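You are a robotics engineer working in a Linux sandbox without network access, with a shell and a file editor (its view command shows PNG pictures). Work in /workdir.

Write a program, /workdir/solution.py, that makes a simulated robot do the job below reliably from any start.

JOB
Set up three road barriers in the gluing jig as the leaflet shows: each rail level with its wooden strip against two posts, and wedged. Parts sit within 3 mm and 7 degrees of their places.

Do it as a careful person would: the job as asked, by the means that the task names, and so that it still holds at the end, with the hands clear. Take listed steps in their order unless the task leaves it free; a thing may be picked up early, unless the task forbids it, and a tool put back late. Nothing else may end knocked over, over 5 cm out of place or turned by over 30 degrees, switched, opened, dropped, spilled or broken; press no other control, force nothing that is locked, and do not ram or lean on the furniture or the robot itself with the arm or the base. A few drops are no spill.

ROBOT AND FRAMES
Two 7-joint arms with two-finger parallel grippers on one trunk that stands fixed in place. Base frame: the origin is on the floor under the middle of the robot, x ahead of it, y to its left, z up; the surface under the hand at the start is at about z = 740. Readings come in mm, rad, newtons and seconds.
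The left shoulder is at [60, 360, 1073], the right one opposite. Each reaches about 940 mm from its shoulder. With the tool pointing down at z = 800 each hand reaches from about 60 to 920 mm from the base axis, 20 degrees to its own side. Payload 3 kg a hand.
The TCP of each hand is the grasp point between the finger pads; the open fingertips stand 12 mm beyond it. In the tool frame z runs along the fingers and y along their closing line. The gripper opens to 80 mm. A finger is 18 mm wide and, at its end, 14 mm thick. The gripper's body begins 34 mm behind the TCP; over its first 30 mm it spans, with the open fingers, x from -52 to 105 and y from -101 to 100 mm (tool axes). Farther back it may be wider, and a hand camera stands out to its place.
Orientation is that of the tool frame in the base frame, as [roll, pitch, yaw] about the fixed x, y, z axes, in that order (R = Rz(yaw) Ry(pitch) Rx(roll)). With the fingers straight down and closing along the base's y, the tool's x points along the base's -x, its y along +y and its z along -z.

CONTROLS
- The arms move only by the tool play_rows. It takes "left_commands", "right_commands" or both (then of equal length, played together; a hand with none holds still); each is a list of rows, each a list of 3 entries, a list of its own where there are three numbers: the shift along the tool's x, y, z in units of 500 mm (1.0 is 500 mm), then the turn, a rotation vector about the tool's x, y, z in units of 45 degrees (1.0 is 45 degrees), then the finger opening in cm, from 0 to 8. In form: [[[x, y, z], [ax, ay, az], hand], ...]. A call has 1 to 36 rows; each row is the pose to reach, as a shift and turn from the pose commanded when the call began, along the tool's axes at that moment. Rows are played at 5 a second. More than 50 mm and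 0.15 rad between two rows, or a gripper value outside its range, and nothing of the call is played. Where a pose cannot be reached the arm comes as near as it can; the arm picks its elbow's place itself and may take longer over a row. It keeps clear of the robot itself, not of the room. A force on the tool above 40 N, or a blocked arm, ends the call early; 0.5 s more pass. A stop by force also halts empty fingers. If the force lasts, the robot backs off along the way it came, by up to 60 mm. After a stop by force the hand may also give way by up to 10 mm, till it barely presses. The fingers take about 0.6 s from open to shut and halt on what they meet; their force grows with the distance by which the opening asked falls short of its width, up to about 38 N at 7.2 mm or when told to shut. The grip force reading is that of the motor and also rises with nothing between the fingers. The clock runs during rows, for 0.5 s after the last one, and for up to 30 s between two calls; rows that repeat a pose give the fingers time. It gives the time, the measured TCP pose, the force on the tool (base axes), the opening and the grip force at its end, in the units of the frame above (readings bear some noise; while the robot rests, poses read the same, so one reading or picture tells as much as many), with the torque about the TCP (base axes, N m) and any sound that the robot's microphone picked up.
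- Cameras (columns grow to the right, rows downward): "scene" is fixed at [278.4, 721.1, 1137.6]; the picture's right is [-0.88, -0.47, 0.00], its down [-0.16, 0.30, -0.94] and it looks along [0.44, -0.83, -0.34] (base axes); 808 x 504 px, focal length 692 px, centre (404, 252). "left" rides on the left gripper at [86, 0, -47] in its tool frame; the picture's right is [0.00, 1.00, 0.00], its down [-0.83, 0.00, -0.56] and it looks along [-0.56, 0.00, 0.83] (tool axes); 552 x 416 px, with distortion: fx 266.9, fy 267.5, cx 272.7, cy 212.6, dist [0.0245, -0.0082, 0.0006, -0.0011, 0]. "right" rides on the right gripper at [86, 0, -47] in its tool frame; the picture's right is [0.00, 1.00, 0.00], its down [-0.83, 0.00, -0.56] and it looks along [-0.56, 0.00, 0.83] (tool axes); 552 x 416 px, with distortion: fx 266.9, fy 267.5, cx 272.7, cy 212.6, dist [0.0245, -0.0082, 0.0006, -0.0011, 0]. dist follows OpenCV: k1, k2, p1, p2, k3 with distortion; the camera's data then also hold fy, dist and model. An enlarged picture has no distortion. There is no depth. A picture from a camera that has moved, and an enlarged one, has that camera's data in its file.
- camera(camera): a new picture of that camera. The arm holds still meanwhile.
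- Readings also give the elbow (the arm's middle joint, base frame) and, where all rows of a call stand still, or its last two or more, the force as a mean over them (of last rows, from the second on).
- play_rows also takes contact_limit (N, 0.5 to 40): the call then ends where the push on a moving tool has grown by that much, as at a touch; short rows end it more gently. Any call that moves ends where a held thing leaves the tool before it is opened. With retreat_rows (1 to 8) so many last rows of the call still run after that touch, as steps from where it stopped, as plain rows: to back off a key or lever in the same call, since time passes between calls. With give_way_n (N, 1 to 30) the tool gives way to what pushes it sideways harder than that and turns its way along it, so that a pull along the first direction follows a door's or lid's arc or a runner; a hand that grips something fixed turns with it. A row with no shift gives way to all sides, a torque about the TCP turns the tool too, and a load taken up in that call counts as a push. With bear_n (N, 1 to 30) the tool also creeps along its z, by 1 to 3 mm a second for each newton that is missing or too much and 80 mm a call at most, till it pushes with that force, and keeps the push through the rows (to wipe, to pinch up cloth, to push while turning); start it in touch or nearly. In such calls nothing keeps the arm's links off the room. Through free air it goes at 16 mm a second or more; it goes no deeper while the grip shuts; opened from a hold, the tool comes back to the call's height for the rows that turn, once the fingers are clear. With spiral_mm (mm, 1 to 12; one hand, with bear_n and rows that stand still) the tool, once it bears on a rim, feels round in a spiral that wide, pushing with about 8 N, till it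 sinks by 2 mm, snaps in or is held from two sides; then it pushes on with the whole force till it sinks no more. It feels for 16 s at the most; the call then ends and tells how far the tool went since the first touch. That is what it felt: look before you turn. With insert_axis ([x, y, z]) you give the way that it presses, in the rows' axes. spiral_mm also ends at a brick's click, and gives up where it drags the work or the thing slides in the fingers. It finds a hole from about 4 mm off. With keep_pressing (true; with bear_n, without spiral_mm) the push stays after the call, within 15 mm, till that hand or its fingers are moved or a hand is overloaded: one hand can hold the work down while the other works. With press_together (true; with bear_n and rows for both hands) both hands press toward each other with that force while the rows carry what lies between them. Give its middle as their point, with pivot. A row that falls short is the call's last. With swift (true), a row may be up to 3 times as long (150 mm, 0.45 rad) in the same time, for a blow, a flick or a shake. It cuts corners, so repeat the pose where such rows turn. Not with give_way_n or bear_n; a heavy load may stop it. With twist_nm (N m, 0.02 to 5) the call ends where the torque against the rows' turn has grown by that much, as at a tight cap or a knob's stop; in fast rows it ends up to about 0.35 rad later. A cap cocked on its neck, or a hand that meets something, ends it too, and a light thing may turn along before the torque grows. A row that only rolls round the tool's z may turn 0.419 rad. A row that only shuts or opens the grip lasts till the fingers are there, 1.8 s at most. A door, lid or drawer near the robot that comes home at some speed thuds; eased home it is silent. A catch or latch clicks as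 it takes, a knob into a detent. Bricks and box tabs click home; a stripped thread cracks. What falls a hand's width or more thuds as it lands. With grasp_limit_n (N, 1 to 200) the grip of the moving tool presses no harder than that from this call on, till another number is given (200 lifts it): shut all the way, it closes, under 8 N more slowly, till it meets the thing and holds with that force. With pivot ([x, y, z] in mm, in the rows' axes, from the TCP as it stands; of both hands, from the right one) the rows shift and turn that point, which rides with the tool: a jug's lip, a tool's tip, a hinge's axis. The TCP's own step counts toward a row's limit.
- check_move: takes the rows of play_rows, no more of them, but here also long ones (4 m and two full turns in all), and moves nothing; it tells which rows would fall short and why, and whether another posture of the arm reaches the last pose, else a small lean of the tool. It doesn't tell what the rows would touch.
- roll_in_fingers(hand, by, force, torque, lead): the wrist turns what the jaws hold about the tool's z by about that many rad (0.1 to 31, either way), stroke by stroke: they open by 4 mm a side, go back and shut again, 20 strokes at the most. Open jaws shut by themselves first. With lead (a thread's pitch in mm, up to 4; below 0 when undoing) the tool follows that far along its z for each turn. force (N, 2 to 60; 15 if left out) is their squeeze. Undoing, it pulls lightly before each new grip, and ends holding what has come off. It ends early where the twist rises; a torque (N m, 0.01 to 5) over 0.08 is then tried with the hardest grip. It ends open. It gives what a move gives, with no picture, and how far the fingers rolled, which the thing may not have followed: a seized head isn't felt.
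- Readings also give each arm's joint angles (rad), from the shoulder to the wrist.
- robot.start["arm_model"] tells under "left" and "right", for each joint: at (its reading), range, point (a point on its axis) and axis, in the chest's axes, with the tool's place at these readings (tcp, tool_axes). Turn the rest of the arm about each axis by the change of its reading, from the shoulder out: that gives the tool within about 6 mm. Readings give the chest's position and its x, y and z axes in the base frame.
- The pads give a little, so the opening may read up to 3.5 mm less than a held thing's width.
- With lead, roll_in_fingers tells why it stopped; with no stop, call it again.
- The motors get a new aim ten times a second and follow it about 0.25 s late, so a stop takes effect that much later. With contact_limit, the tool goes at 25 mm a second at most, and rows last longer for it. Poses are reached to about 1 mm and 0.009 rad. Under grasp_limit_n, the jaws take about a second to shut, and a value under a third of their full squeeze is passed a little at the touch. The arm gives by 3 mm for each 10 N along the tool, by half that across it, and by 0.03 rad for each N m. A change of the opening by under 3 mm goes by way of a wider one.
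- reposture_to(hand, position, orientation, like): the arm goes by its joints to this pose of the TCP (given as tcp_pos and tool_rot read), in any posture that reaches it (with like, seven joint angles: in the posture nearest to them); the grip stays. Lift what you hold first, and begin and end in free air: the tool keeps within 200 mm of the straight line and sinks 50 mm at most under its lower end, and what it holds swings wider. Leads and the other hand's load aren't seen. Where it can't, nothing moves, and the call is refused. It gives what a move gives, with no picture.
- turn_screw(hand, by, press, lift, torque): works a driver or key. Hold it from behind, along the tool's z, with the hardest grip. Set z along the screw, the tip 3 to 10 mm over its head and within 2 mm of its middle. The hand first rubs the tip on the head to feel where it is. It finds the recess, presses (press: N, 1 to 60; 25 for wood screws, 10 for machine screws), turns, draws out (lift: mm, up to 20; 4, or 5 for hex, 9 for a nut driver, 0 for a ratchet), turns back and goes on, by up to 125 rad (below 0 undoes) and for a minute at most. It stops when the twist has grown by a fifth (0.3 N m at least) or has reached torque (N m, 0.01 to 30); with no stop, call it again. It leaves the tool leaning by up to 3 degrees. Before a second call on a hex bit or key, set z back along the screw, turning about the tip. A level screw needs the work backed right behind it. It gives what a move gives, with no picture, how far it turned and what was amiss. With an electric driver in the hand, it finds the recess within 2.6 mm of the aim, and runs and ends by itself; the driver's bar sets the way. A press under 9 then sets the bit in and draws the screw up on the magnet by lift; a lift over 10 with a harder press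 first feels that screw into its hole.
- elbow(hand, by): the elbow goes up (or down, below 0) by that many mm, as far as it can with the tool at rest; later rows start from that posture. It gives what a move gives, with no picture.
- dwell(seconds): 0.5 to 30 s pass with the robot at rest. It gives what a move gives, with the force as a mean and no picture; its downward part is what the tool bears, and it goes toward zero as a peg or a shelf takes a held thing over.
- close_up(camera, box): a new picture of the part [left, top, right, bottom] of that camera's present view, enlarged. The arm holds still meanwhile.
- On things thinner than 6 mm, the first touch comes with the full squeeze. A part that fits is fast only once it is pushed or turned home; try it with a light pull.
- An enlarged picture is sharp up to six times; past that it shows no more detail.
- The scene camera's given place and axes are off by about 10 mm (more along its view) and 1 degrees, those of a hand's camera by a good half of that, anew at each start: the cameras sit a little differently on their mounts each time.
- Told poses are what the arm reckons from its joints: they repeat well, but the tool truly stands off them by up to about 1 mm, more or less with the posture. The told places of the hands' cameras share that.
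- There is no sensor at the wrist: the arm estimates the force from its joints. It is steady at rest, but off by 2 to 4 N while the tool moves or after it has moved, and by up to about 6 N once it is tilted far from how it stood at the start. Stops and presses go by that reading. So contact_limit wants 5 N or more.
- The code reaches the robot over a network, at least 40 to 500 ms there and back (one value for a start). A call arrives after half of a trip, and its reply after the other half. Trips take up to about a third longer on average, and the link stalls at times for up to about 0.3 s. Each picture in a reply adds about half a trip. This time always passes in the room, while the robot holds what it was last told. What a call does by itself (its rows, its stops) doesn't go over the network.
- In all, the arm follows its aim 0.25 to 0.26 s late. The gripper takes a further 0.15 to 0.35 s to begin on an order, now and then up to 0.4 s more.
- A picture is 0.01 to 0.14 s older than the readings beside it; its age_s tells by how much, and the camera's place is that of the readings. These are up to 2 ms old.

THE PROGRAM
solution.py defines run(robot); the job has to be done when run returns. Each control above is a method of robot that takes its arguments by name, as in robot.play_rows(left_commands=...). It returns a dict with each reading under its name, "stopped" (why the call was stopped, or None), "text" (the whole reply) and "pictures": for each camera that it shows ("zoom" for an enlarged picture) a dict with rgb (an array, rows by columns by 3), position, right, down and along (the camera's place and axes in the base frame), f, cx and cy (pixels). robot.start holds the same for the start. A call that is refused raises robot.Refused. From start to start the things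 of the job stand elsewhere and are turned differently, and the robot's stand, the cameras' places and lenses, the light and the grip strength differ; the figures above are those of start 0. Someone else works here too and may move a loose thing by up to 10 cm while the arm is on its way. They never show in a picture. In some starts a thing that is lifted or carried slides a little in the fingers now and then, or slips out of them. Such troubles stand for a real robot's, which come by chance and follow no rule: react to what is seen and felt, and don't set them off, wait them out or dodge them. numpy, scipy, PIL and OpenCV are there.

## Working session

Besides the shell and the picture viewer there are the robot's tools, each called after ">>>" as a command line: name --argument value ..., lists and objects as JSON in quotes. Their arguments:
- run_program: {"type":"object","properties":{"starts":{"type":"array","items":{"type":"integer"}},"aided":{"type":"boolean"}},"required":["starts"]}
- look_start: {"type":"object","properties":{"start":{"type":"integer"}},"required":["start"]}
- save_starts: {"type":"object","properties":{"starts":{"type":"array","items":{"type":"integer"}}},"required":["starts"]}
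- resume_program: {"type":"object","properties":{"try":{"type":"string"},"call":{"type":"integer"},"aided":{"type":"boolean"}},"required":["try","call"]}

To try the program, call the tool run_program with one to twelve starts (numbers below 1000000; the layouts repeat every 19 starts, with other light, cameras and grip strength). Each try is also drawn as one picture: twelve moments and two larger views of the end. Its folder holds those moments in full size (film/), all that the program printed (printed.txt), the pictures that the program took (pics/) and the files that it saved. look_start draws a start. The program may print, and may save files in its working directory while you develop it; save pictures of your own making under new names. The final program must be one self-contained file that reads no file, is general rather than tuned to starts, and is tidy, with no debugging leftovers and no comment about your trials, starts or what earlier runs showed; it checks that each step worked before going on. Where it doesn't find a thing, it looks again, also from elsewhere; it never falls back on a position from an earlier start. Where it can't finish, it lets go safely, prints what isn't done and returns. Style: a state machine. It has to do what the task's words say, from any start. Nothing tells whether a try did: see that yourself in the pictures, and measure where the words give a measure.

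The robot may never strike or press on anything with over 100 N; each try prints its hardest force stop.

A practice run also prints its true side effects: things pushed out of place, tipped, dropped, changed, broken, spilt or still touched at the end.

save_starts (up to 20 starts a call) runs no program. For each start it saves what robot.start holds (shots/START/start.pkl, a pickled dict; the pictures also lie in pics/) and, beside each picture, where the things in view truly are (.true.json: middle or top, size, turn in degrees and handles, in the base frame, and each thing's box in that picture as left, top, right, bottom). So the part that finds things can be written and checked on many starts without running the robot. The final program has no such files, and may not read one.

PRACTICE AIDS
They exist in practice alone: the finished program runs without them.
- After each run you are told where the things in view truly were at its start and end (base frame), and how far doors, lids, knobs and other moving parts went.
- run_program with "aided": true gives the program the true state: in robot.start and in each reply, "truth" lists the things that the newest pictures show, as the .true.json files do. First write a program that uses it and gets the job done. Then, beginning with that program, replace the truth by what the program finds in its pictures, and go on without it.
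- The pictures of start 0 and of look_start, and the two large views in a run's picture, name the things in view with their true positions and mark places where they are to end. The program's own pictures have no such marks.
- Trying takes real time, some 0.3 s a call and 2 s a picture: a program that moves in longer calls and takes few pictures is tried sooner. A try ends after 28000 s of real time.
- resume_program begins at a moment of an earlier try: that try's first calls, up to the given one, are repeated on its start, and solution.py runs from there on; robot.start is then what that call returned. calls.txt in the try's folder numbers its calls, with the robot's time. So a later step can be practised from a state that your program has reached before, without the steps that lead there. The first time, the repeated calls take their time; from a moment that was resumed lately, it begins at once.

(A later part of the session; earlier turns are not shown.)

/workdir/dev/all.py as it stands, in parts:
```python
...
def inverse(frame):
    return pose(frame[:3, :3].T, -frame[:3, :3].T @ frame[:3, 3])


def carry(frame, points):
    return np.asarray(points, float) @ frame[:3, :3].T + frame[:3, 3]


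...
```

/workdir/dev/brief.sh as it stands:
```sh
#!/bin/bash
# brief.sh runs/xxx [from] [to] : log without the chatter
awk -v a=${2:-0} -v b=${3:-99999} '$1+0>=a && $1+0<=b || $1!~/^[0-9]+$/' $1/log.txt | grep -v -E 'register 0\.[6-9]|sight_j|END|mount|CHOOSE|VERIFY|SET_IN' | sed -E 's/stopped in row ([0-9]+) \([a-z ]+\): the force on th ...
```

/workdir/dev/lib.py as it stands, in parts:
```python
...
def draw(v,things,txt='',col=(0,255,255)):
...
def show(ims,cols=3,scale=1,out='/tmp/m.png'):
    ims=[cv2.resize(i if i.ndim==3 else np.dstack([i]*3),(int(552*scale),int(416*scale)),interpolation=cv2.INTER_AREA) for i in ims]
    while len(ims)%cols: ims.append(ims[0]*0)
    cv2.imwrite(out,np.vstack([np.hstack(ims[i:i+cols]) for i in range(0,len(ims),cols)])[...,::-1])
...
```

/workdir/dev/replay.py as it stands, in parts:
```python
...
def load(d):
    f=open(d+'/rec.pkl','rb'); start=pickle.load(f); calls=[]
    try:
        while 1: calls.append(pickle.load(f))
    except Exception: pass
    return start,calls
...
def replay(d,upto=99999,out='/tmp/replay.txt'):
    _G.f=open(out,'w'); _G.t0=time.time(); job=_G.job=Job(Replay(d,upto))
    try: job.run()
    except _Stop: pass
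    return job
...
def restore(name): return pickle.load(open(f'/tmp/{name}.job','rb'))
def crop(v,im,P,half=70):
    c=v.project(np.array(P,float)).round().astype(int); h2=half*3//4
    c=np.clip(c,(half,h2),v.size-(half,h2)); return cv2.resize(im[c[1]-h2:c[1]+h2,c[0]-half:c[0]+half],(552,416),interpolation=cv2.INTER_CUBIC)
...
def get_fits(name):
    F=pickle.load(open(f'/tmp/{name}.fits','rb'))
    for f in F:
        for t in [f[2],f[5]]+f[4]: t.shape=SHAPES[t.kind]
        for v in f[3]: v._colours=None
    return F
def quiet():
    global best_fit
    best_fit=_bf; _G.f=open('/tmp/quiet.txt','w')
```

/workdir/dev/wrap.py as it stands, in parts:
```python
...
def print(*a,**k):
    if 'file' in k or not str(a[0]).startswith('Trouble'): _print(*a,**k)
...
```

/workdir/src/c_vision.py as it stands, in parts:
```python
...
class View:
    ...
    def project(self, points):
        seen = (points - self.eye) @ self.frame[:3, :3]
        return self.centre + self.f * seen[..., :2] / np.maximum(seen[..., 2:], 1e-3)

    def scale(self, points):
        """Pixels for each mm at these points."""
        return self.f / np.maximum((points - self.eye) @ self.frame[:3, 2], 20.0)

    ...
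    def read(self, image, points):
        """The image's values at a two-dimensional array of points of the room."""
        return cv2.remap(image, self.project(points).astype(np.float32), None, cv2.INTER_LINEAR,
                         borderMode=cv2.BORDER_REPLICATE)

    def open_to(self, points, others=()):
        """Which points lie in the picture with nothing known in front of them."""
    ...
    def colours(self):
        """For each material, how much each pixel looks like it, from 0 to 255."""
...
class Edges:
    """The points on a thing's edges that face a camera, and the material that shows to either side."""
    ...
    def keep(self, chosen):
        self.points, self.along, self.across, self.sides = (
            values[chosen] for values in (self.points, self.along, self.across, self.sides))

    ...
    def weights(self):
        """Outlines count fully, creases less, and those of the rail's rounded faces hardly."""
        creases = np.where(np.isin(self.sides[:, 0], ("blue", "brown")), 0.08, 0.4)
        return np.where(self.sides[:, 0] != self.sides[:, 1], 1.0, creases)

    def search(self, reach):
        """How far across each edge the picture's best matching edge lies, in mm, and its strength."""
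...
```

```bash
cd /workdir; export OMP_NUM_THREADS=1; cat > dev/calls.py <<'E'
import pickle,sys,numpy as np
np.set_printoptions(suppress=True,precision=2,linewidth=220)
d,a,b=sys.argv[1],int(sys.argv[2]),int(sys.argv[3]); what=sys.argv[4] if len(sys.argv)>4 else None
f=open(d+'/rec.pkl','rb'); pickle.load(f)
for i in range(1,b+1):
    n,k,o=pickle.load(f)
    if i<a: continue
    if n in('play_rows','elbow','reposture_to'):
        h=k.get('hand') or ('left' if 'left_commands' in k else 'right')
        print(i,n[:4],h[0],len(k.get(h+'_commands',[])),np.round(o[h+'_tcp_pos']).astype(int),np.round(np.degrees(o[h+'_tool_rot'])).astype(int),'F',np.round(o[h+'_force']).astype(int),'q',np.round(o[h+'_joint angles'],1),'elb',np.round(o[h+'_elbow']).astype(int),'S' if o['stopped'] else '')
    elif what: print(i,[(u['centre'],u.get('tilt'),u.get('yaw')) for u in o.get('truth',[]) if what in u['name']])
E
python3 dev/calls.py runs/013_start3 264 296 gluing | sed -E 's/ +/ /g; s/\[ /[/g'; python3 dev/calls.py runs/013_start3 441 463 | sed -E 's/ +/ /g; s/\[ /[/g'
```

```text
264 [([665.0, 48.0, 763.0], 0, -82.0)]
265 [([665.0, 48.0, 763.0], 0, -82.0)]
266 [([665.0, 48.0, 763.0], 0, -82.0)]
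267 play l 18 [429 320 1005] [-180 10 130] F [1 1 0] q [0.2 -0.5 -0.1 2.8 0.1 0.7 -0.9] elb [-24 385 1388] 
268 play r 14 [729 -214 830] [171 -2 -87] F [0 0 0] q [-0.2 0.9 0.6 1.5 -0.5 1.1 -1.1] elb [354 -382 1214] 
269 [([665.0, 48.0, 763.0], 0, -82.0)]
270 play r 3 [728 -230 822] [-179 3 -83] F [-1 -1 0] q [-0.4 0.8 0.6 1.7 -0.6 0.8 -1.2] elb [340 -414 1232] 
271 [([665.0, 48.0, 763.0], 0, -82.0)]
272 play r 4 [728 -230 822] [-179 3 -83] F [-1 -1 0] q [-0.4 0.8 0.6 1.7 -0.6 0.8 -1.2] elb [340 -413 1232] 
273 play r 8 [729 -225 754] [-179 4 -82] F [0 1 4] q [-0.3 1. 0.6 1.6 -0.6 0.7 -1.2] elb [361 -408 1189] 
274 play r 4 [728 -226 754] [-180 4 -82] F [-3 0 3] q [-0.3 1. 0.6 1.6 -0.6 0.7 -1.2] elb [361 -410 1189] 
275 play r 4 [729 -226 754] [-180 4 -82] F [-4 -1 6] q [-0.3 1. 0.6 1.6 -0.6 0.7 -1.2] elb [362 -408 1189] 
276 play r 3 [729 -226 778] [-180 4 -82] F [0 -1 0] q [-0.3 0.9 0.6 1.6 -0.6 0.8 -1.2] elb [355 -410 1205] 
277 play r 4 [729 -226 834] [-180 4 -82] F [0 0 -1] q [-0.4 0.8 0.7 1.7 -0.6 0.8 -1.2] elb [339 -415 1234] 
278 play r 13 [470 -35 856] [-135 0 -90] F [0 -3 -3] q [0.4 0.3 0.3 2.4 -1.9 0.6 0.9] elb [201 -273 1354] 
279 [([665.0, 48.0, 763.0], 0, -82.0)]
280 play l 11 [509 134 887] [-135 0 90] F [-1 0 2] q [0.3 0.6 0. 1.8 0.2 1.6 -1.3] elb [283 280 1298] 
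281 play l 4 [502 83 880] [-135 0 90] F [1 0 2] q [0.4 0.6 0.1 1.7 0.3 1.6 -1.2] elb [288 264 1286] 
282 [([665.0, 48.0, 763.0], 0, -82.0)]
283 [([665.0, 48.0, 763.0], 0, -82.0)]
284 play l 4 [502 84 880] [-135 0 90] F [1 0 2] q [0.4 0.6 0.1 1.7 0.3 1.6 -1.2] elb [288 264 1286] 
285 play l 5 [478 75 855] [-135 -1 90] F [0 1 2] q [0.4 0.6 0.1 1.8 0.3 1.5 -1.2] elb [284 255 1286] 
286 play l 4 [478 75 855] [-135 -1 91] F [0 0 1] q [0.4 0.6 0.1 1.8 0.3 1.5 -1.2] elb [284 255 1286] 
287 play l 4 [478 74 855] [-135 -1 90] F [0 0 1] q [0.4 0.6 0.1 1.8 0.3 1.5 -1.2] elb [284 255 1286] 
288 play r 4 [470 -36 856] [-135 0 -90] F [0 -2 -2] q [0.4 0.3 0.3 2.4 -1.9 0.6 0.9] elb [201 -273 1354] 
289 play r 3 [452 -40 874] [-135 0 -90] F [0 -2 -2] q [0.4 0.2 0.3 2.5 -1.9 0.6 0.9] elb [178 -281 1367] 
290 play r 6 [431 -151 894] [-135 0 -90] F [0 0 -3] q [0.3 -0.1 0.2 2.7 -2.1 0.4 1. ] elb [115 -324 1393] 
291 play r 20 [429 -319 1007] [-180 10 -130] F [-1 -1 0] q [0.5 -0.6 -0.4 2.8 -0.2 0.7 -0.7] elb [-20 -443 1378] 
292 play r 1 [429 -319 1007] [-180 10 -130] F [-1 -1 0] q [0.5 -0.6 -0.4 2.8 -0.2 0.7 -0.7] elb [-20 -443 1379] 
293 play l 11 [713 -37 838] [180 0 86] F [1 0 0] q [0.6 1. -0. 1.2 0. 1. -1.1] elb [322 198 1182] 
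294 [([665.0, 48.0, 763.0], 0, -82.0)]
295 play l 3 [713 -36 866] [180 0 86] F [0 0 -1] q [0.6 0.9 -0. 1.2 0. 1. -1.1] elb [318 201 1196] 
296 play l 10 [470 20 875] [180 0 135] F [1 1 0] q [0.9 0.3 -0.2 2.3 0.1 0.6 -0.2] elb [176 244 1355] 
441 play r 2 [411 -160 821] [-180 0 -150] F [0 1 0] q [2. -1.4 -1.7 2.6 -1.6 1.3 0.9] elb [270 -606 1122] 
443 play r 4 [411 -160 821] [-180 0 -150] F [1 0 -1] q [2. -1.4 -1.7 2.6 -1.6 1.3 0.9] elb [270 -606 1122] 
444 play r 8 [411 -160 753] [-180 0 -150] F [0 0 1] q [2.1 -1.4 -1.9 2.5 -1.8 1.3 0.9] elb [284 -597 1094] 
445 play r 4 [411 -160 753] [180 0 -150] F [1 1 0] q [2.1 -1.4 -1.9 2.5 -1.8 1.3 0.9] elb [284 -597 1094] 
446 play r 4 [411 -160 753] [180 0 -150] F [1 0 0] q [2.1 -1.4 -1.9 2.5 -1.8 1.3 0.9] elb [284 -597 1094] 
447 play r 3 [412 -160 779] [180 0 -150] F [1 0 -1] q [2.1 -1.4 -1.8 2.5 -1.7 1.3 0.9] elb [278 -602 1103] 
448 play r 4 [411 -160 835] [180 0 -150] F [0 0 0] q [2. -1.4 -1.7 2.6 -1.6 1.4 0.9] elb [267 -607 1125] 
449 play r 12 [470 -35 857] [-135 0 -90] F [0 -2 -3] q [2.5 -1.1 -1.8 2.5 -2.2 1.4 0.5] elb [340 -466 1203] 
451 play l 11 [513 97 887] [-135 -1 90] F [1 1 2] q [0.9 0.7 -0.5 1.7 0.5 1.7 -1.4] elb [259 193 1271] 
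452 play l 4 [507 47 880] [-135 -1 90] F [1 1 1] q [0.9 0.7 -0.5 1.6 0.6 1.7 -1.4] elb [260 180 1259] 
455 play l 4 [507 47 880] [-135 -1 90] F [0 1 1] q [0.9 0.7 -0.5 1.6 0.6 1.7 -1.4] elb [260 180 1259] 
456 play l 5 [483 38 854] [-135 -1 90] F [0 0 2] q [0.9 0.7 -0.5 1.7 0.6 1.6 -1.4] elb [251 171 1259] 
457 play l 4 [483 38 854] [-135 -1 89] F [0 1 1] q [0.9 0.7 -0.5 1.7 0.6 1.6 -1.4] elb [250 171 1259] 
458 play l 4 [483 38 854] [-135 -1 89] F [0 1 2] q [0.9 0.7 -0.5 1.7 0.6 1.6 -1.4] elb [250 171 1259] 
459 play r 4 [470 -35 857] [-135 0 -90] F [-2 -3 -2] q [2.5 -1.1 -1.8 2.5 -2.2 1.4 0.5] elb [340 -467 1203] 
460 play r 3 [453 -40 874] [-135 0 -90] F [-1 -2 -3] q [2.5 -1.1 -1.7 2.6 -2.2 1.4 0.5] elb [332 -476 1212] 
461 play r 6 [431 -150 895] [-135 0 -90] F [0 -2 -2] q [2. -1. -1.6 2.8 -2.2 1.2 0.4] elb [239 -580 1235] 
462 play r 20 [520 -175 1071] [-141 5 -94] F [7 -8 2] q [1.8 -1.2 -1.2 2.6 -1.7 1.3 -0. ] elb [198 -613 1226] S
463 play l 2 [483 38 866] [-135 -1 89] F [0 1 1] q [0.9 0.7 -0.5 1.7 0.6 1.6 -1.4] elb [248 174 1265] 
```

```bash
cd /workdir; export OMP_NUM_THREADS=1; python3 dev/calls.py runs/013_start3 238 258 gluing | sed -E 's/ +/ /g; s/\[ /[/g';  python3 dev/calls.py runs/013_start3 426 433 | sed -E 's/ +/ /g; s/\[ /[/g'; ls runs/013_start3/film; grep -E '^(240|243|250|251|252) ' runs/013_start3/calls.txt; dev/brief.sh runs/013_start3 239 266 | cut -c1-140
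```

```text
238 [([649.0, -67.0, 763.0], 0, -94.0)]
239 [([649.0, -67.0, 763.0], 0, -94.0)]
240 play l 15 [430 319 1007] [-180 10 130] F [1 0 -1] q [0.2 -0.5 -0.1 2.8 0.1 0.7 -0.9] elb [-24 388 1387] 
241 play r 12 [647 -413 834] [-180 0 -94] F [-1 -1 1] q [-0.9 0.7 0.9 2. -0.8 0.8 -1.1] elb [259 -523 1275] 
242 [([649.0, -67.0, 763.0], 0, -94.0)]
243 play r 3 [601 -410 835] [-180 0 -94] F [0 0 0] q [-1. 0.6 0.9 2.2 -0.8 0.7 -1.1] elb [233 -519 1300] 
244 [([649.0, -67.0, 763.0], 0, -94.0)]
245 play r 4 [601 -410 835] [-180 0 -94] F [0 -1 0] q [-1. 0.6 0.9 2.2 -0.8 0.7 -1.1] elb [233 -519 1300] 
246 play r 8 [600 -410 770] [-180 0 -94] F [0 -1 1] q [-0.9 0.8 0.8 2.1 -0.9 0.6 -1. ] elb [265 -531 1262] 
247 play r 4 [600 -410 770] [180 0 -94] F [0 0 -1] q [-0.9 0.8 0.8 2.1 -0.9 0.6 -1. ] elb [265 -530 1262] 
248 play r 4 [600 -410 770] [180 0 -94] F [-1 0 0] q [-0.9 0.8 0.8 2.1 -0.9 0.6 -1. ] elb [265 -530 1262] 
249 play r 3 [601 -410 796] [180 0 -94] F [-1 0 -1] q [-0.9 0.7 0.8 2.2 -0.9 0.7 -1. ] elb [253 -526 1278] 
250 play r 3 [600 -410 838] [180 0 -94] F [0 0 0] q [-1. 0.6 0.9 2.2 -0.8 0.7 -1.1] elb [232 -516 1302] 
251 play r 13 [706 -103 837] [180 0 -94] F [0 -1 1] q [-0.3 1. 0.8 1.5 -0.8 1. -0.7] elb [358 -377 1206] S
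252 play r 4 [706 -103 837] [180 0 -94] F [-1 0 0] q [-0.3 1. 0.8 1.5 -0.8 1. -0.7] elb [358 -378 1206] 
253 play r 3 [707 -103 864] [180 0 -94] F [0 -1 0] q [-0.3 0.9 0.8 1.6 -0.8 1. -0.7] elb [351 -378 1220] 
254 play r 4 [706 -103 864] [180 0 -94] F [0 -1 -1] q [-0.3 0.9 0.8 1.6 -0.8 1. -0.7] elb [351 -378 1220] 
255 play r 14 [665 -104 963] [-180 -12 180] F [0 0 1] q [-0.2 0.7 0.7 1.5 -0.3 1.3 0.6] elb [313 -348 1279] 
256 [([665.0, 48.0, 763.0], 0, -82.0)]
257 [([665.0, 48.0, 763.0], 0, -82.0)]
258 [([665.0, 48.0, 763.0], 0, -82.0)]
426 play r 4 [645 -412 764] [-175 3 -94] F [0 -1 1] q [2.3 -0.8 -2.5 2. -0.9 0.5 -1. ] elb [285 -522 1246] 
427 play r 3 [645 -412 790] [-175 3 -95] F [0 0 0] q [2.3 -0.8 -2.4 2.1 -0.8 0.5 -1. ] elb [272 -521 1262] 
428 play r 4 [645 -412 843] [-175 3 -95] F [1 -1 -1] q [2.2 -0.6 -2.3 2.1 -0.7 0.6 -1.1] elb [248 -514 1291] 
429 play r 17 [721 -24 839] [-179 0 -84] F [0 0 1] q [2.9 -1.6 -1.6 1.3 -1.6 1.5 -0.7] elb [386 -370 1055] 
430 play r 3 [721 -24 867] [-179 0 -83] F [0 -1 0] q [2.9 -1.5 -1.6 1.3 -1.5 1.5 -0.7] elb [386 -370 1081] 
431 play r 13 [410 -147 840] [180 0 -150] F [0 0 0] q [2. -1.4 -1.7 2.6 -1.5 1.4 0.9] elb [276 -599 1123] 
433 play r 8 [409 -148 769] [-180 0 -150] F [1 0 1] q [2.1 -1.4 -1.9 2.5 -1.7 1.3 1. ] elb [289 -591 1099] 
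00_0s.png
01_24s.png
02_62s.png
03_86s.png
04_120s.png
05_178s.png
06_228s.png
07_325s.png
08_408s.png
09_510s.png
10_711s.png
11_779s.png
240 360.1 s play_rows
243 367.8 s play_rows
250 381.6 s play_rows
251 384.9 s play_rows
252 386.8 s play_rows
239 307 verify 0.80 post [603.7 7.5 776.7] tilt 0.2 yaw -4.3 | true d 1.9 tilt 0 yaw 176.0 moved 0.3 0.2
239 309 FETCH right rail [648.8 -379.1 765.3] tilt 0.0 yaw -4.3 | true d 1.6 tilt 0 yaw -4.0 cost 4 grip [0. -34. 5.] w7 open 21 lean 0 plac
242 315 recognise rail at [648. -379. 765.]: 0.69 rail [649. -376.7 763.2] tilt 6.3 yaw -4.3 | true d 2.6 tilt 0 yaw -4.0
242 315 recheck 0.49 rail [647.9 -379.3 765.3] tilt 0.0 yaw -4.6 | true d 1.4 tilt 0 yaw -4.0 moved 0.5 0.1
242 315 recheck True 0.77 rail [649. -376.7 763.2] tilt 6.3 yaw -4.3 | true d 2.6 tilt 0 yaw -4.0
242 317 FETCH right rail [603.8 -375.7 765.3] tilt 0.0 yaw -4.3 | true d 1.6 tilt 0 yaw -4.0 cost 4 grip [0. -34. 5.] w7 open 21 lean 0 plac
244 321 recognise rail at [603. -376. 765.]: 0.68 rail [604.2 -373.3 761.1] tilt 5.9 yaw -4.3 | true d 4.2 tilt 0 yaw -4.0
244 321 recheck 0.67 rail [603.1 -375.5 765.3] tilt 0.0 yaw -4.4 | true d 1.4 tilt 0 yaw -4.0 moved 0.6 0.0
244 321 recheck True 0.67 rail [603.1 -375.5 765.3] tilt 0.0 yaw -4.4 | true d 1.4 tilt 0 yaw -4.0
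246 324 feel right False short [-0.2 -0.6 -0.2] F [0. -0.9 0.6] w 20.8
248 327 shut right -> 5.6 F [-0.6 -0.2 -0.5] grip 31.9
249 329 feel right False short [0.4 -0.2 -0.2] F [-0.7 -0.5 -1.3] w 5.6
251 333 STOP stopped in row 13 (right hand): the held thing left the tool; the commanded pose is now the measured one
251 333 TROUBLE the right arm was stopped: stopped in row 13 (right hand): the held thing left the tool; the commanded pose is now the measu
251 333 RECOVER
253 335 feel right False short [-1. 1.7 -1.8] F [-0.4 -0.6 -0.3] w 8.0
254 336 SEARCH
257 340 recognise wedge at [790. 135. 746.]: 0.78 wedge [795.2 138.7 745.] tilt 84.0 yaw -164.1 | true d 2.1 tilt 84 yaw 196.0
257 340 recheck 0.37 wedge [788.2 135.4 746.1] tilt 84.6 yaw -162.5 | true d 6.1 tilt 84 yaw 196.0 moved 1.8 0.0
257 340 recheck True 0.74 wedge [795.2 138.7 745.] tilt 84.0 yaw -164.1 | true d 2.1 tilt 84 yaw 196.0
258 344 recognise wedge at [677. 112. 776.]: 0.04 wedge [706.5 130.7 774.8] tilt 0.0 yaw -3.4 | true d 63.0 tilt 0 yaw 204.0
258 344 recheck False 0.69 wedge [678.2 112.8 774.8] tilt 0.0 yaw -165.6 | true d 71.4 tilt 0 yaw 204.0
259 346 recognise rail at [719. -148. 753.]: 0.82 rail [714.8 -144.8 762.] tilt 83.0 yaw -173.5 | true d 13.3 tilt 90 yaw 8.0
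260 348 recognise wedge at [673. 176. 769.]: 0.74 wedge [670.3 203.5 762.7] tilt 87.9 yaw -238.6 | true d 22.7 tilt 0 yaw 204.0
264 356 recheck 0.74 wedge [794.2 135.8 745.] tilt 84.0 yaw -163.9 | true d 1.2 tilt 84 yaw 196.0 moved 0.0 0.0
264 356 recheck True 0.74 wedge [794.2 135.8 745.] tilt 84.0 yaw -163.9 | true d 1.2 tilt 84 yaw 196.0
265 357 recheck 0.95 rail [714.6 -143.2 758.] tilt 81.6 yaw -176.6 | true d 12.4 tilt 90 yaw 8.0 moved 0.1 0.1
265 357 recheck True 0.95 rail [714.6 -143.2 758.] tilt 81.6 yaw -176.6 | true d 12.4 tilt 90 yaw 8.0
266 359 recognise wedge at [677. 187. 769.]: 0.75 wedge [669.3 174.7 776.] tilt 19.7 yaw 61.3 | true d 10.2 tilt 0 yaw 204.0
266 362 FETCH right rail [714.6 -143.2 758.] tilt 81.6 yaw -176.6 | true d 12.4 tilt 90 yaw 8.0 cost 39 grip [-6. 75. 0.] w21 open 35 lean 9
```

```bash
cd /workdir; export OMP_NUM_THREADS=1; cat > dev/pics.py <<'E'
import pickle,sys,numpy as np,cv2
d=sys.argv[1]; ns=[int(a) for a in sys.argv[2].split(',')]; cols=int(sys.argv[3]) if len(sys.argv)>3 else 3; sc=float(sys.argv[4]) if len(sys.argv)>4 else .8
f=open(d+'/rec.pkl','rb'); pickle.load(f); ims=[]
for i in range(1,max(ns)+1):
    n,k,o=pickle.load(f)
    if i in ns:
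        P=o['pictures']; h=k.get('camera') or ('left' if 'left_commands' in k else 'right')
        for c in ([c for c in P if c in('zoom',)] or [c for c in P if c in (h,'scene')]):
            im=cv2.imdecode(P[c]['rgb'],-1); im=cv2.resize(im,(int(552*sc),int(416*sc)),interpolation=cv2.INTER_AREA); cv2.putText(im,f'{i} {c}',(3,14),0,.5,(255,255,0)); ims.append(im)
while len(ims)%cols: ims.append(ims[0]*0)
cv2.imwrite('/tmp/m.png',np.vstack([np.hstack(ims[i:i+cols]) for i in range(0,len(ims),cols)])[...,::-1])
E
rm -f /tmp/m.png; python3 dev/pics.py runs/013_start3 251,256,259,265 3 .9; python3 dev/calls.py runs/013_start3 256 256 'barrier rail'
```

```text
256 [([457.0, -323.0, 743.0], 90, 126.0), ([718.0, -154.0, 753.0], 90, -82.0), ([647.0, -379.0, 764.0], 0, -94.0)]
```

View /tmp/m.png

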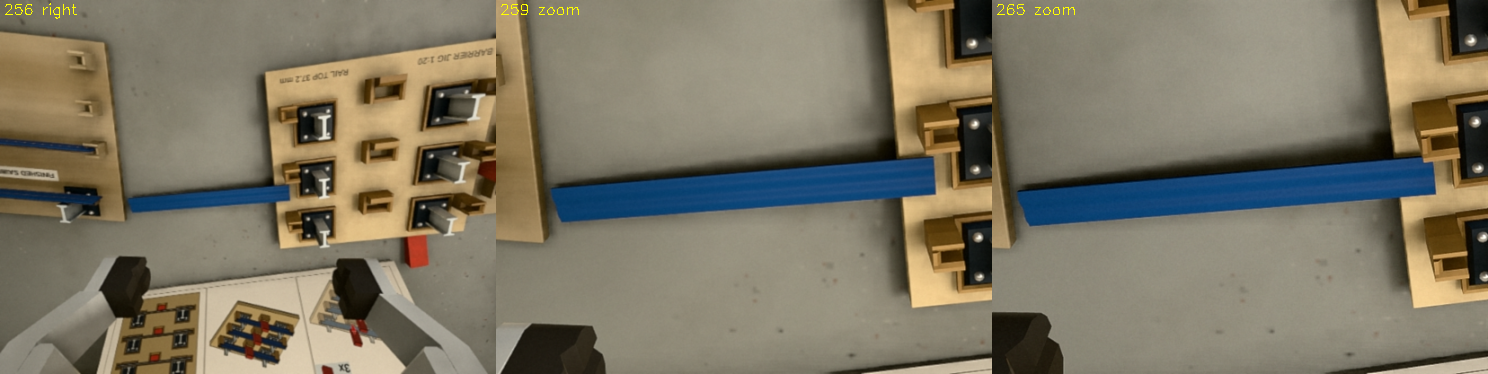

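```bash
cd /workdir; export OMP_NUM_THREADS=1; grep measure_load runs/01[123]_start*/log.txt | awk '$(NF-1)>3.5 || $NF>3' | sed -E 's/ +/ /g; s/runs.//; s/.log.txt//' | cut -c1-160; cat > /tmp/t.py <<'E'
exec(open('/workdir/dev/replay.py').read())
for d,n in (('runs/013_start3',251),('runs/013_start2',484)):
    start,calls=load(d); o=calls[n-1][2]
    print([l for l in o['text'].split('\n') if not l.startswith(('chest',)) and 'joint' not in l and 'elbow' not in l])
E
python3 /tmp/t.py; dev/brief.sh runs/013_start2 478 498 | cut -c1-150;  dev/brief.sh runs/013_start2 40 74 | grep -v 'recheck 0' | cut -c1-130
```

```text
012_start8:159 220 measure_load 0.80 post [653. 2.2 836.1] tilt 0.7 yaw 0.3 | true d 0.2 tilt 0 yaw 0.0 moved 2.4 3.3
012_start8:270 367 measure_load 0.68 rail [480.4 4.5 890.7] tilt 135.0 yaw -179.5 | true d 1.7 tilt 45 yaw 0.0 moved 4.1 0.6
012_start8:360 485 measure_load 0.88 wedge [690.2 -69.5 782.9] tilt 4.1 yaw 0.1 | true d 0.9 tilt 1 yaw 0.0 moved 0.3 4.1
012_start8:382 509 measure_load 0.88 wedge [626.6 -69.2 783.1] tilt 3.8 yaw 0.3 | true d 0.5 tilt 1 yaw 0.0 moved 0.4 3.8
['t: 384.9', 'left_tcp_pos: [429.9, 319.3, 1006.9]', 'left_tool_rot: [-3.14, 0.171, 2.267]', 'left_force: [0.3, -0.1, -1.0]', 'left_moment: [0.14, 0.06, 0.01]', 'left_grip_width: 80.0', 'left_grasp_force: 0.0', 'right_tcp_pos: [706.3, -103.4, 837.2]', 'right_tool_rot: [3.134, -0.005, -1.649]', 'right_force: [-0.1, -1.1, 0.7]', 'right_moment: [0.11, 0.06, 0.0]', 'right_grip_width: 0.0', 'right_grasp_force: 24.8', 'stopped in row 13 (right hand): the held thing left the tool; the commanded pose is now the measured one']
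['t: 798.7', 'left_tcp_pos: [542.0, 74.2, 755.4]', 'left_tool_rot: [3.142, -0.698, -0.201]', 'left_force: [-0.9, 2.3, -0.6]', 'left_mean force: [-0.94, 2.38, -0.49]', 'left_moment: [-0.55, -0.15, -0.29]', 'left_grip_width: 23.9', 'left_grasp_force: 1.7', 'right_tcp_pos: [429.6, -318.6, 1007.5]', 'right_tool_rot: [-3.14, 0.169, -2.269]', 'right_force: [-0.1, 0.3, -2.1]', 'right_mean force: [-0.1, 0.34, -2.03]', 'right_moment: [0.02, -0.05, -0.03]', 'right_grip_width: 79.8', 'right_grasp_force: 0.2', 'stopped in row 3 (left hand): the held thing left the tool; the commanded pose is now the measured one']
478 696 verify 0.91 wedge [676.2 -69.4 783.5] tilt 0.3 yaw 0.1 | true d 0.6 tilt 0 yaw 0.0 moved 0.9 0.4
478 699 FETCH left wedge [564.8 69.4 747.6] tilt 90.0 yaw -191.5 | true d 0.7 tilt 90 yaw 168.0 cost 69 grip [-15. 0. 48.] w24 open 38 lean 40 place N
481 706 recheck 0.76 wedge [564.8 69.5 746.6] tilt 84.3 yaw -11.7 | true d 0.6 tilt 90 yaw 168.0 moved 0.1 0.0
481 706 recheck True 0.95 wedge [564.1 69.5 747.6] tilt 90.0 yaw -191.7 | true d 1.2 tilt 90 yaw 168.0
483 708 feel left False short [-0.4 0.2 -0.1] F [-0.9 3.3 -0.2] w 38.8
484 710 STOP stopped in row 3 (left hand): the held thing left the tool; the commanded pose is now the measured one
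485 711 shut left -> 23.2 F [-0.9 2.3 -0.6] grip 32.0
486 712 feel left False short [-0.4 0.2 -0.6] F [1.2 1.3 -2.7] w 23.2
487 713 SET_DOWN
490 719 measure_load 0.99 wedge [499.8 19.2 848.5] tilt 0.1 yaw -89.9 | true d 0.6 tilt 0 yaw 270.0 moved 0.9 0.1
491 721 feel left False short [0. -0.1 -0.1] F [-1.8 0. 1.1] w 23.2
492 722 measure_load 0.99 wedge [500. 20.1 778.4] tilt 0.1 yaw -90.0 | true d 0.4 tilt 0 yaw 270.0 moved 0.0 0.0
493 723 feel left TOUCH3 short [0.5 -0.3 5.] F [-1.4 0.6 0.9] w 23.2
495 725 feel left False short [-0.1 0.1 0.] F [-1.1 1.1 -0.8] w 31.2
498 727 recheck True 0.94 wedge [500.5 20.6 766.7] tilt 0.0 yaw -90.0 | true d 1.0 tilt 0 yaw 270.0
498 727 FETCH left wedge [500.5 20.6 766.7] tilt 0.0 yaw -90.0 | true d 1.0 tilt 0 yaw 270.0 cost 4 grip [-7. 0. 52.] w24 open 38 lean 0 place 11 goal
 40 50 SURVEY
 43 54 recognise rail at [697. -365. 753.]: 0.92 rail [694.7 -368.5 765.2] tilt 0.0 yaw 3.6 | true d 1.4 tilt 0 yaw 4.0
 44 54 recognise rail at [651. -394. 753.]: 0.88 rail [649.7 -371.2 765.2] tilt 0.0 yaw 3.4 | true d 1.6 tilt 0 yaw 4.0
 45 55 recognise rail at [568. -367. 753.]: 0.87 rail [563.1 -363.1 744.] tilt 90.0 yaw 12.3 | true d 4.0 tilt 80 yaw 192.0
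 46 58 recognise post at [625. -494. 753.]: 0.33 post [592.9 -477.2 764.] tilt 103.5 yaw -46.9 | true d 687.1 tilt 0 yaw 2.0
 49 61 recheck True 0.92 rail [694.9 -368.7 765.2] tilt 0.0 yaw 3.6 | true d 1.5 tilt 0 yaw 4.0
 50 62 recheck True 0.87 rail [650. -371.5 765.2] tilt 0.0 yaw 3.6 | true d 1.6 tilt 0 yaw 4.0
 51 63 recheck True 0.94 rail [563.8 -363.2 747.7] tilt 98.4 yaw 12.5 | true d 0.9 tilt 80 yaw 192.0
 52 67 recognise post at [640. -194. 753.]: 0.44 post [643.6 -213.3 756.] tilt 103.5 yaw -95.1 | true d 419.0 tilt 0 yaw 2.0
 53 69 recognise post at [580. -362. 753.]: 0.50 post [563.8 -380.6 756.] tilt 103.5 yaw -176.7 | true d 597.2 tilt 0 yaw 2.0
 57 75 recognise wedge at [568. 84. 769.]: 1.00 wedge [565.4 68.8 747.6] tilt 90.0 yaw -191.8 | true d 0.8 tilt 90 yaw 168.0
 58 76 recognise wedge at [669. 133. 769.]: 0.92 wedge [664.6 141.4 774.7] tilt 0.0 yaw -9.2 | true d 0.9 tilt 0 yaw -9.0
 59 77 recognise wedge at [736. 111. 769.]: 0.96 wedge [730.7 120.7 774.7] tilt 0.0 yaw -143.5 | true d 1.0 tilt 0 yaw 217.0
 60 78 recognise post at [610. 308. 753.]: 0.93 post [609.7 310.9 767.3] tilt 0.0 yaw -259.8 | true d 0.4 tilt 0 yaw 100.0
 61 80 recognise post at [585. 244. 753.]: 0.77 post [575.3 242. 766.9] tilt 14.1 yaw -48.3 | true d 1.9 tilt 14 yaw -48.0
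 62 82 recognise post at [818. 207. 753.]: 0.91 post [830.8 201.8 759.3] tilt 0.0 yaw 42.1 | true d 0.4 tilt 0 yaw 42.0
 63 83 recognise post at [781. 353. 753.]: 0.88 post [789.9 358.7 759.3] tilt 0.0 yaw -191.9 | true d 0.4 tilt 0 yaw -12.0
 64 86 recognise post at [692. 421. 753.]: 0.44 post [729.4 405.9 756.] tilt 103.5 yaw -71.7 | true d 76.7 tilt 0 yaw -12.0
 65 88 recognise post at [675. 311. 753.]: 0.79 post [679.5 321.5 767.1] tilt 16.6 yaw -58.5 | true d 2.2 tilt 17 yaw 121.0
 68 92 recheck True 0.94 wedge [565.4 69. 747.6] tilt 90.0 yaw -191.7 | true d 0.7 tilt 90 yaw 168.0
 69 93 recheck True 0.89 wedge [664.4 141.1 774.7] tilt 0.0 yaw -9.2 | true d 0.9 tilt 0 yaw -9.0
 70 94 recheck True 0.97 wedge [730.9 120.4 774.] tilt 0.2 yaw -143.2 | true d 0.5 tilt 0 yaw 217.0
 71 95 recheck True 0.84 post [609.7 311. 767.3] tilt 0.0 yaw -259.9 | true d 0.4 tilt 0 yaw 100.0
 72 96 recheck True 0.83 post [575. 241.8 765.6] tilt 14.4 yaw -48.4 | true d 0.7 tilt 14 yaw -48.0
 73 97 recheck True 0.90 post [830.8 202.1 759.3] tilt 0.0 yaw 42.2 | true d 0.3 tilt 0 yaw 42.0
 74 98 recheck True 0.78 post [679.6 321.6 766.2] tilt 16.7 yaw -58.7 | true d 1.3 tilt 17 yaw 121.0
 74 111 FETCH right post [575. 241.8 765.6] tilt 14.4 yaw -48.4 | true d 0.7 tilt 14 yaw -48.0 cost 5 grip [0. 0. 34.] w22 open 36
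```

```bash
cd /workdir; export OMP_NUM_THREADS=1; dev/brief.sh runs/013_start0 30 117 | grep -v -E 'recheck (0|True 0.[789]|True 1|1)' | cut -c1-130; dev/brief.sh runs/013_start3 330 346 | grep -v look_over| cut -c1-130; grep -h -E 'find_fixture' runs/013_start[012]/log.txt | awk '{print $3,$4,$5,$6}' | tr '\n' ';'
```

```text
 34 42 FIND_FIXTURES
 34 43 find_fixture 0.63 post board [741.4 154.4 755.5] tilt 0.0 yaw -0.2 moved 0.9 0.2
 34 43 find_fixture 0.53 rail board [741.2 -397.9 754.4] tilt 0.0 yaw -0.5 | true d 2.1 tilt 0 yaw -1.0 moved 2.0 0.5
 34 44 find_fixture 0.95 leaflet [1017.6 -88.1 875.9] tilt 0.0 yaw 6.8 | true d 21.0 tilt 0 yaw 7.0 moved 8.4 0.8
 34 44 find_fixtures 0.67 sample [821.1 -399.3 767.2] tilt 0.0 yaw -1.0 | true d 1.7 tilt 0 yaw -1.0 moved 2.0 0.4
 40 55 SURVEY
 43 59 recognise rail at [613. -479. 753.]: 0.98 rail [611.6 -477.2 743.9] tilt 90.0 yaw -181.8 | true d 1.6 tilt 90 yaw 178.0
 44 60 recognise rail at [750. -397. 753.]: 0.85 rail [747.2 -398.1 765.1] tilt 0.0 yaw -1.2 | true d 1.6 tilt 0 yaw -1.0
 45 62 recognise rail at [719. -251. 753.]: 0.48 rail [737.6 -252.2 749.6] tilt 8.9 yaw -89.0 | true d 145.9 tilt 0 yaw -1.0
 46 65 recognise rail at [667. -508. 753.]: 0.67 rail [678.5 -457.8 751.9] tilt 90.0 yaw -180.5 | true d 16.9 tilt 90 yaw 179.0
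 46 67 recognise post at [667. -508. 753.]: 0.32 post [692.1 -502.4 760.8] tilt 112.0 yaw -90.2 | true d 638.6 tilt 0 yaw 142.0
 47 70 recognise post at [688. -522. 753.]: 0.22 post [654.6 -510.6 767.] tilt 5.9 yaw -0.6 | true d 645.6 tilt 0 yaw 142.0
 48 73 recognise post at [687. -407. 753.]: 0.20 post [688.3 -369.7 763.9] tilt 103.5 yaw 89.7 | true d 505.9 tilt 0 yaw 142.0
 49 75 recognise post at [671. -372. 753.]: 0.26 post [693.4 -373.1 760.8] tilt 112.0 yaw -90.6 | true d 509.7 tilt 0 yaw 142.0
 54 83 recognise post at [668. -530. 753.]: 0.50 post [651.1 -497.6 760.8] tilt 112.0 yaw 88.7 | true d 632.6 tilt 0 yaw 142.0
 55 87 recognise post at [687. -528. 753.]: 0.13 post [659.7 -494.8 759.7] tilt 114.1 yaw -238.9 | true d 629.9 tilt 0 yaw 142.0
 56 91 recognise post at [655. -245. 753.]: 0.48 post [683.8 -263.1 755.9] tilt 103.5 yaw -90.2 | true d 399.3 tilt 0 yaw 142.0
 57 94 recognise post at [672. -451. 753.]: 0.44 post [651.1 -473.9 762.] tilt 111.8 yaw -178.2 | true d 608.9 tilt 0 yaw 142.0
 61 99 recognise wedge at [753. 73. 769.]: 0.94 wedge [738.7 81. 774.6] tilt 0.0 yaw -0.0 | true d 1.3 tilt 0 yaw 1.0
 62 100 recognise wedge at [674. 70. 769.]: 0.84 wedge [673.5 82.6 774.6] tilt 0.0 yaw -0.5 | true d 2.7 tilt 0 yaw 0.0
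 63 102 recognise wedge at [764. 75. 769.]: 0.90 wedge [756.3 84.2 774.6] tilt 0.0 yaw 7.5 | true d 1.4 tilt 0 yaw 8.0
 64 104 recognise post at [655. 141. 753.]: 0.89 post [654.8 135.8 767.2] tilt 0.0 yaw -218.5 | true d 1.2 tilt 0 yaw 142.0
 65 105 recognise post at [813. 256. 753.]: 0.89 post [816.4 256.9 767.2] tilt 0.0 yaw -184.5 | true d 1.4 tilt 0 yaw 175.0
 66 108 recognise rail at [744. 371. 753.]: 0.18 rail [735.7 376.2 743.9] tilt 90.0 yaw -79.3 | true d 773.5 tilt 0 yaw -1.0
 66 110 recognise post at [744. 371. 753.]: 0.48 post [781. 356.1 755.9] tilt 103.5 yaw -71.4 | true d 44.1 tilt 0 yaw 255.0
 67 112 recognise post at [610. 278. 753.]: 0.93 post [603.6 284.8 759.2] tilt 0.0 yaw 87.1 | true d 1.8 tilt 0 yaw 87.0
 68 113 recognise post at [807. 158. 753.]: 0.85 post [811. 152.9 767.2] tilt 0.0 yaw -4.2 | true d 1.0 tilt 0 yaw -4.0
 69 114 recognise post at [736. 160. 753.]: 0.88 post [740.9 153.3 767.2] tilt 0.0 yaw -178.4 | true d 1.0 tilt 0 yaw 2.0
 70 116 recognise rail at [785. 9. 753.]: 0.45 rail [739. 0.8 747.6] tilt 54.7 yaw -91.3 | true d 398.2 tilt 0 yaw -1.0
 71 118 recognise rail at [745. 496. 753.]: 0.15 rail [738.3 512. 743.9] tilt 90.0 yaw -90.1 | true d 909.3 tilt 0 yaw -1.0
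 81 129 recognise rail at [709. 371. 753.]: 0.14 rail [694.4 377.9 743.9] tilt 90.0 yaw 83.3 | true d 776.9 tilt 0 yaw -1.0
 82 131 recognise rail at [625. -175. 753.]: 0.27 rail [623.9 -112.8 752.7] tilt 3.9 yaw -180.7 | true d 309.9 tilt 0 yaw -1.0
 88 139 recognise post at [657. -498. 764.]: 0.20 post [664.7 -500.6 760.8] tilt 112.0 yaw 86.4 | true d 635.7 tilt 0 yaw 142.0
 88 139 recheck False 0.46 post [651.1 -497.6 760.8] tilt 112.0 yaw 88.7 | true d 632.6 tilt 0 yaw 142.0
 89 142 recognise rail at [671. -479. 753.]: 0.60 rail [678.9 -455.7 748.2] tilt 87.4 yaw -180.5 | true d 15.0 tilt 90 yaw 179.0
 90 144 recognise rail at [681. -246. 753.]: 0.48 rail [739.2 -238.5 761.3] tilt 90.0 yaw -90.1 | true d 158.7 tilt 0 yaw -1.0
 90 146 recognise post at [681. -246. 753.]: 0.43 post [686.9 -240.8 773.3] tilt 103.5 yaw -269.3 | true d 377.3 tilt 0 yaw 142.0
 91 148 recognise rail at [687. -422. 753.]: 0.72 rail [679. -442.4 751.9] tilt 90.0 yaw -0.5 | true d 1.7 tilt 90 yaw 179.0
 91 150 recognise post at [687. -422. 753.]: 0.23 post [692.9 -457. 760.8] tilt 112.0 yaw -90.6 | true d 593.4 tilt 0 yaw 142.0
 95 156 recognise rail at [679. -442. 751.]: 0.58 rail [678.8 -442.2 751.9] tilt 90.0 yaw -0.5 | true d 1.5 tilt 90 yaw 179.0
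 95 156 recheck True 0.54 rail [678.8 -442.2 751.9] tilt 90.0 yaw -0.5 | true d 1.5 tilt 90 yaw 179.0
 96 159 recognise post at [712. -252. 753.]: 0.43 post [685.4 -263.4 754.7] tilt 110.9 yaw 87.1 | true d 399.8 tilt 0 yaw 142.0
103 168 recognise post at [810. 309. 753.]: 0.94 post [825. 267.1 759.2] tilt 0.0 yaw -3.0 | true d 16.2 tilt 0 yaw 175.0
104 169 recognise post at [883. 336. 753.]: 0.74 post [905. 363.6 752.8] tilt 112.0 yaw -42.5 | true d 91.2 tilt 0 yaw 255.0
116 184 recognise post at [740. 365. 753.]: 0.44 post [704.9 380.4 759.2] tilt 0.0 yaw -263.5 | true d 123.2 tilt 0 yaw 255.0
117 186 recognise post at [813. 321. 753.]: 0.89 post [821.1 332.9 759.2] tilt 0.0 yaw 75.0 | true d 2.4 tilt 0 yaw 255.0
117 199 FETCH right post [655.7 135.4 767.2] tilt 0.0 yaw -218.3 | true d 1.8 tilt 0 yaw 142.0 cost 3 grip [0. 0. 34.] w22 open 36
334 457 FIND_FIXTURES
334 458 find_fixture 0.37 post board [634.2 217.1 756.1] tilt 0.0 yaw 9.3 | true d 59.2 tilt 0 yaw 8.0 moved 1.8 0.7
334 458 find_fixture 0.30 rail board [658.3 -165.2 754.9] tilt 0.0 yaw -4.5 moved 2.6 1.5
334 459 find_fixture 0.89 leaflet [925.8 -83.7 876.4] tilt 0.0 yaw 9.4 | true d 20.1 tilt 0 yaw 10.0 moved 5.3 0.6
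334 459 find_fixtures 0.00 sample [732.4 -195.9 767.8] tilt 0.0 yaw -3.0 moved 24.9 1.6
340 468 SURVEY
343 472 recognise rail at [711. -401. 753.]: 0.67 rail [713.4 -397.4 752.1] tilt 0.3 yaw -4.5 | true d 69.9 tilt 0 yaw -4.0
344 474 recognise rail at [506. -383. 753.]: 0.94 rail [457.4 -321.2 744.5] tilt 90.0 yaw 35.7 | true d 2.3 tilt 90 yaw 216.0
345 475 recognise rail at [648. -384. 753.]: 0.73 rail [649.4 -377.4 754.] tilt 1.2 yaw -4.3 | true d 10.4 tilt 0 yaw -4.0
346 477 recognise rail at [531. -70. 753.]: 0.76 rail [488.4 -15.8 744.5] tilt 90.0 yaw -136.7 | true d 3.1 tilt 90 yaw 44.0
find_fixture 0.70 jig [;find_fixture 0.62 jig [;find_fixture 0.63 post board;find_fixture 0.53 rail board;find_fixture 0.95 leaflet [1017.6;find_fixtures 0.67 sample [;find_fixture 0.63 jig [738.9;find_fixture 0.67 jig [738.8;find_fixture 0.70 post board;find_fixture 0.55 rail board;find_fixture 0.96 leaflet [982.7;find_fixtures 0.72 sample [;find_fixture 0.62 jig [693.1;find_fixture 0.67 jig [688.;find_fixture 0.62 post board;find_fixture 0.67 rail board;find_fixture 0.97 leaflet [997.2;find_fixtures 0.71 sample [;
```

```bash
cd /workdir; export OMP_NUM_THREADS=1; cat > /tmp/t.py <<'E'
exec(open('/workdir/dev/replay.py').read()); quiet()
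F=get_fits('a'); ims=[]
for n,who,g,views,others,r,m in F:
    if (who,n)==('recheck',222):
        v=views[0]; P=carry(r.frame,(0,-80,0))
        b=np.uint8(255*(v.rgb/255.)**.6)
        ims=[crop(v,b,P,60),crop(v,draw(v,[r]),P,60),crop(v,np.dstack([v.colours[c] for c in ('wood','dark','blue')]),P,60)]
        e=Edges(r,v,max(.6,1.5/v.scale(r.middle))); e.keep(v.open_to(e.points,others)); o,s=e.search(1.2)
        L=carry(inverse(r.frame),e.points).round(1)
        for k in sorted({(a,c) for a,_,c in L}):
            i=(L[:,0]==k[0])&(L[:,2]==k[1])
            if i.sum()>5: print(k,i.sum(),e.sides[i][0],e.weights[i][0],np.median(o[i]*(e.across[i]@r.frame[:3,0])).round(2),np.median(s[i]).round(1))
job=restore('s8'); v=[v for v in job.wide_views if v.hand=='right'][2]; im=np.uint8(255*(v.rgb/255.)**.6)
for y in (-600,-650,-700):
    u=v.project(np.array([[x,y,740.] for x in range(400,1000,25)])).round().astype(int)
    for p in u: cv2.circle(im,tuple(p),1,(255,0,0),-1)
show(ims+[im],4,.7)
E
rm -f /tmp/m.png; python3 /tmp/t.py
```

```text
(np.float64(-3.3), np.float64(5.0)) 30 ['blue' ''] 1.0 0.6 13.7
(np.float64(-2.2), np.float64(10.5)) 30 ['blue' 'blue'] 0.08 -0.28 15.0
(np.float64(-0.7), np.float64(10.5)) 60 ['brown' 'blue'] 1.0 -0.01 24.0
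(np.float64(-0.4), np.float64(5.5)) 30 ['brown' 'blue'] 1.0 -0.41 24.7
(np.float64(-0.4), np.float64(10.5)) 30 ['brown' 'blue'] 1.0 -0.28 24.2
(np.float64(2.2), np.float64(5.5)) 30 ['brown' 'brown'] 0.08 1.0 7.8
(np.float64(3.3), np.float64(4.4)) 30 ['' 'brown'] 1.0 0.44 8.2
```

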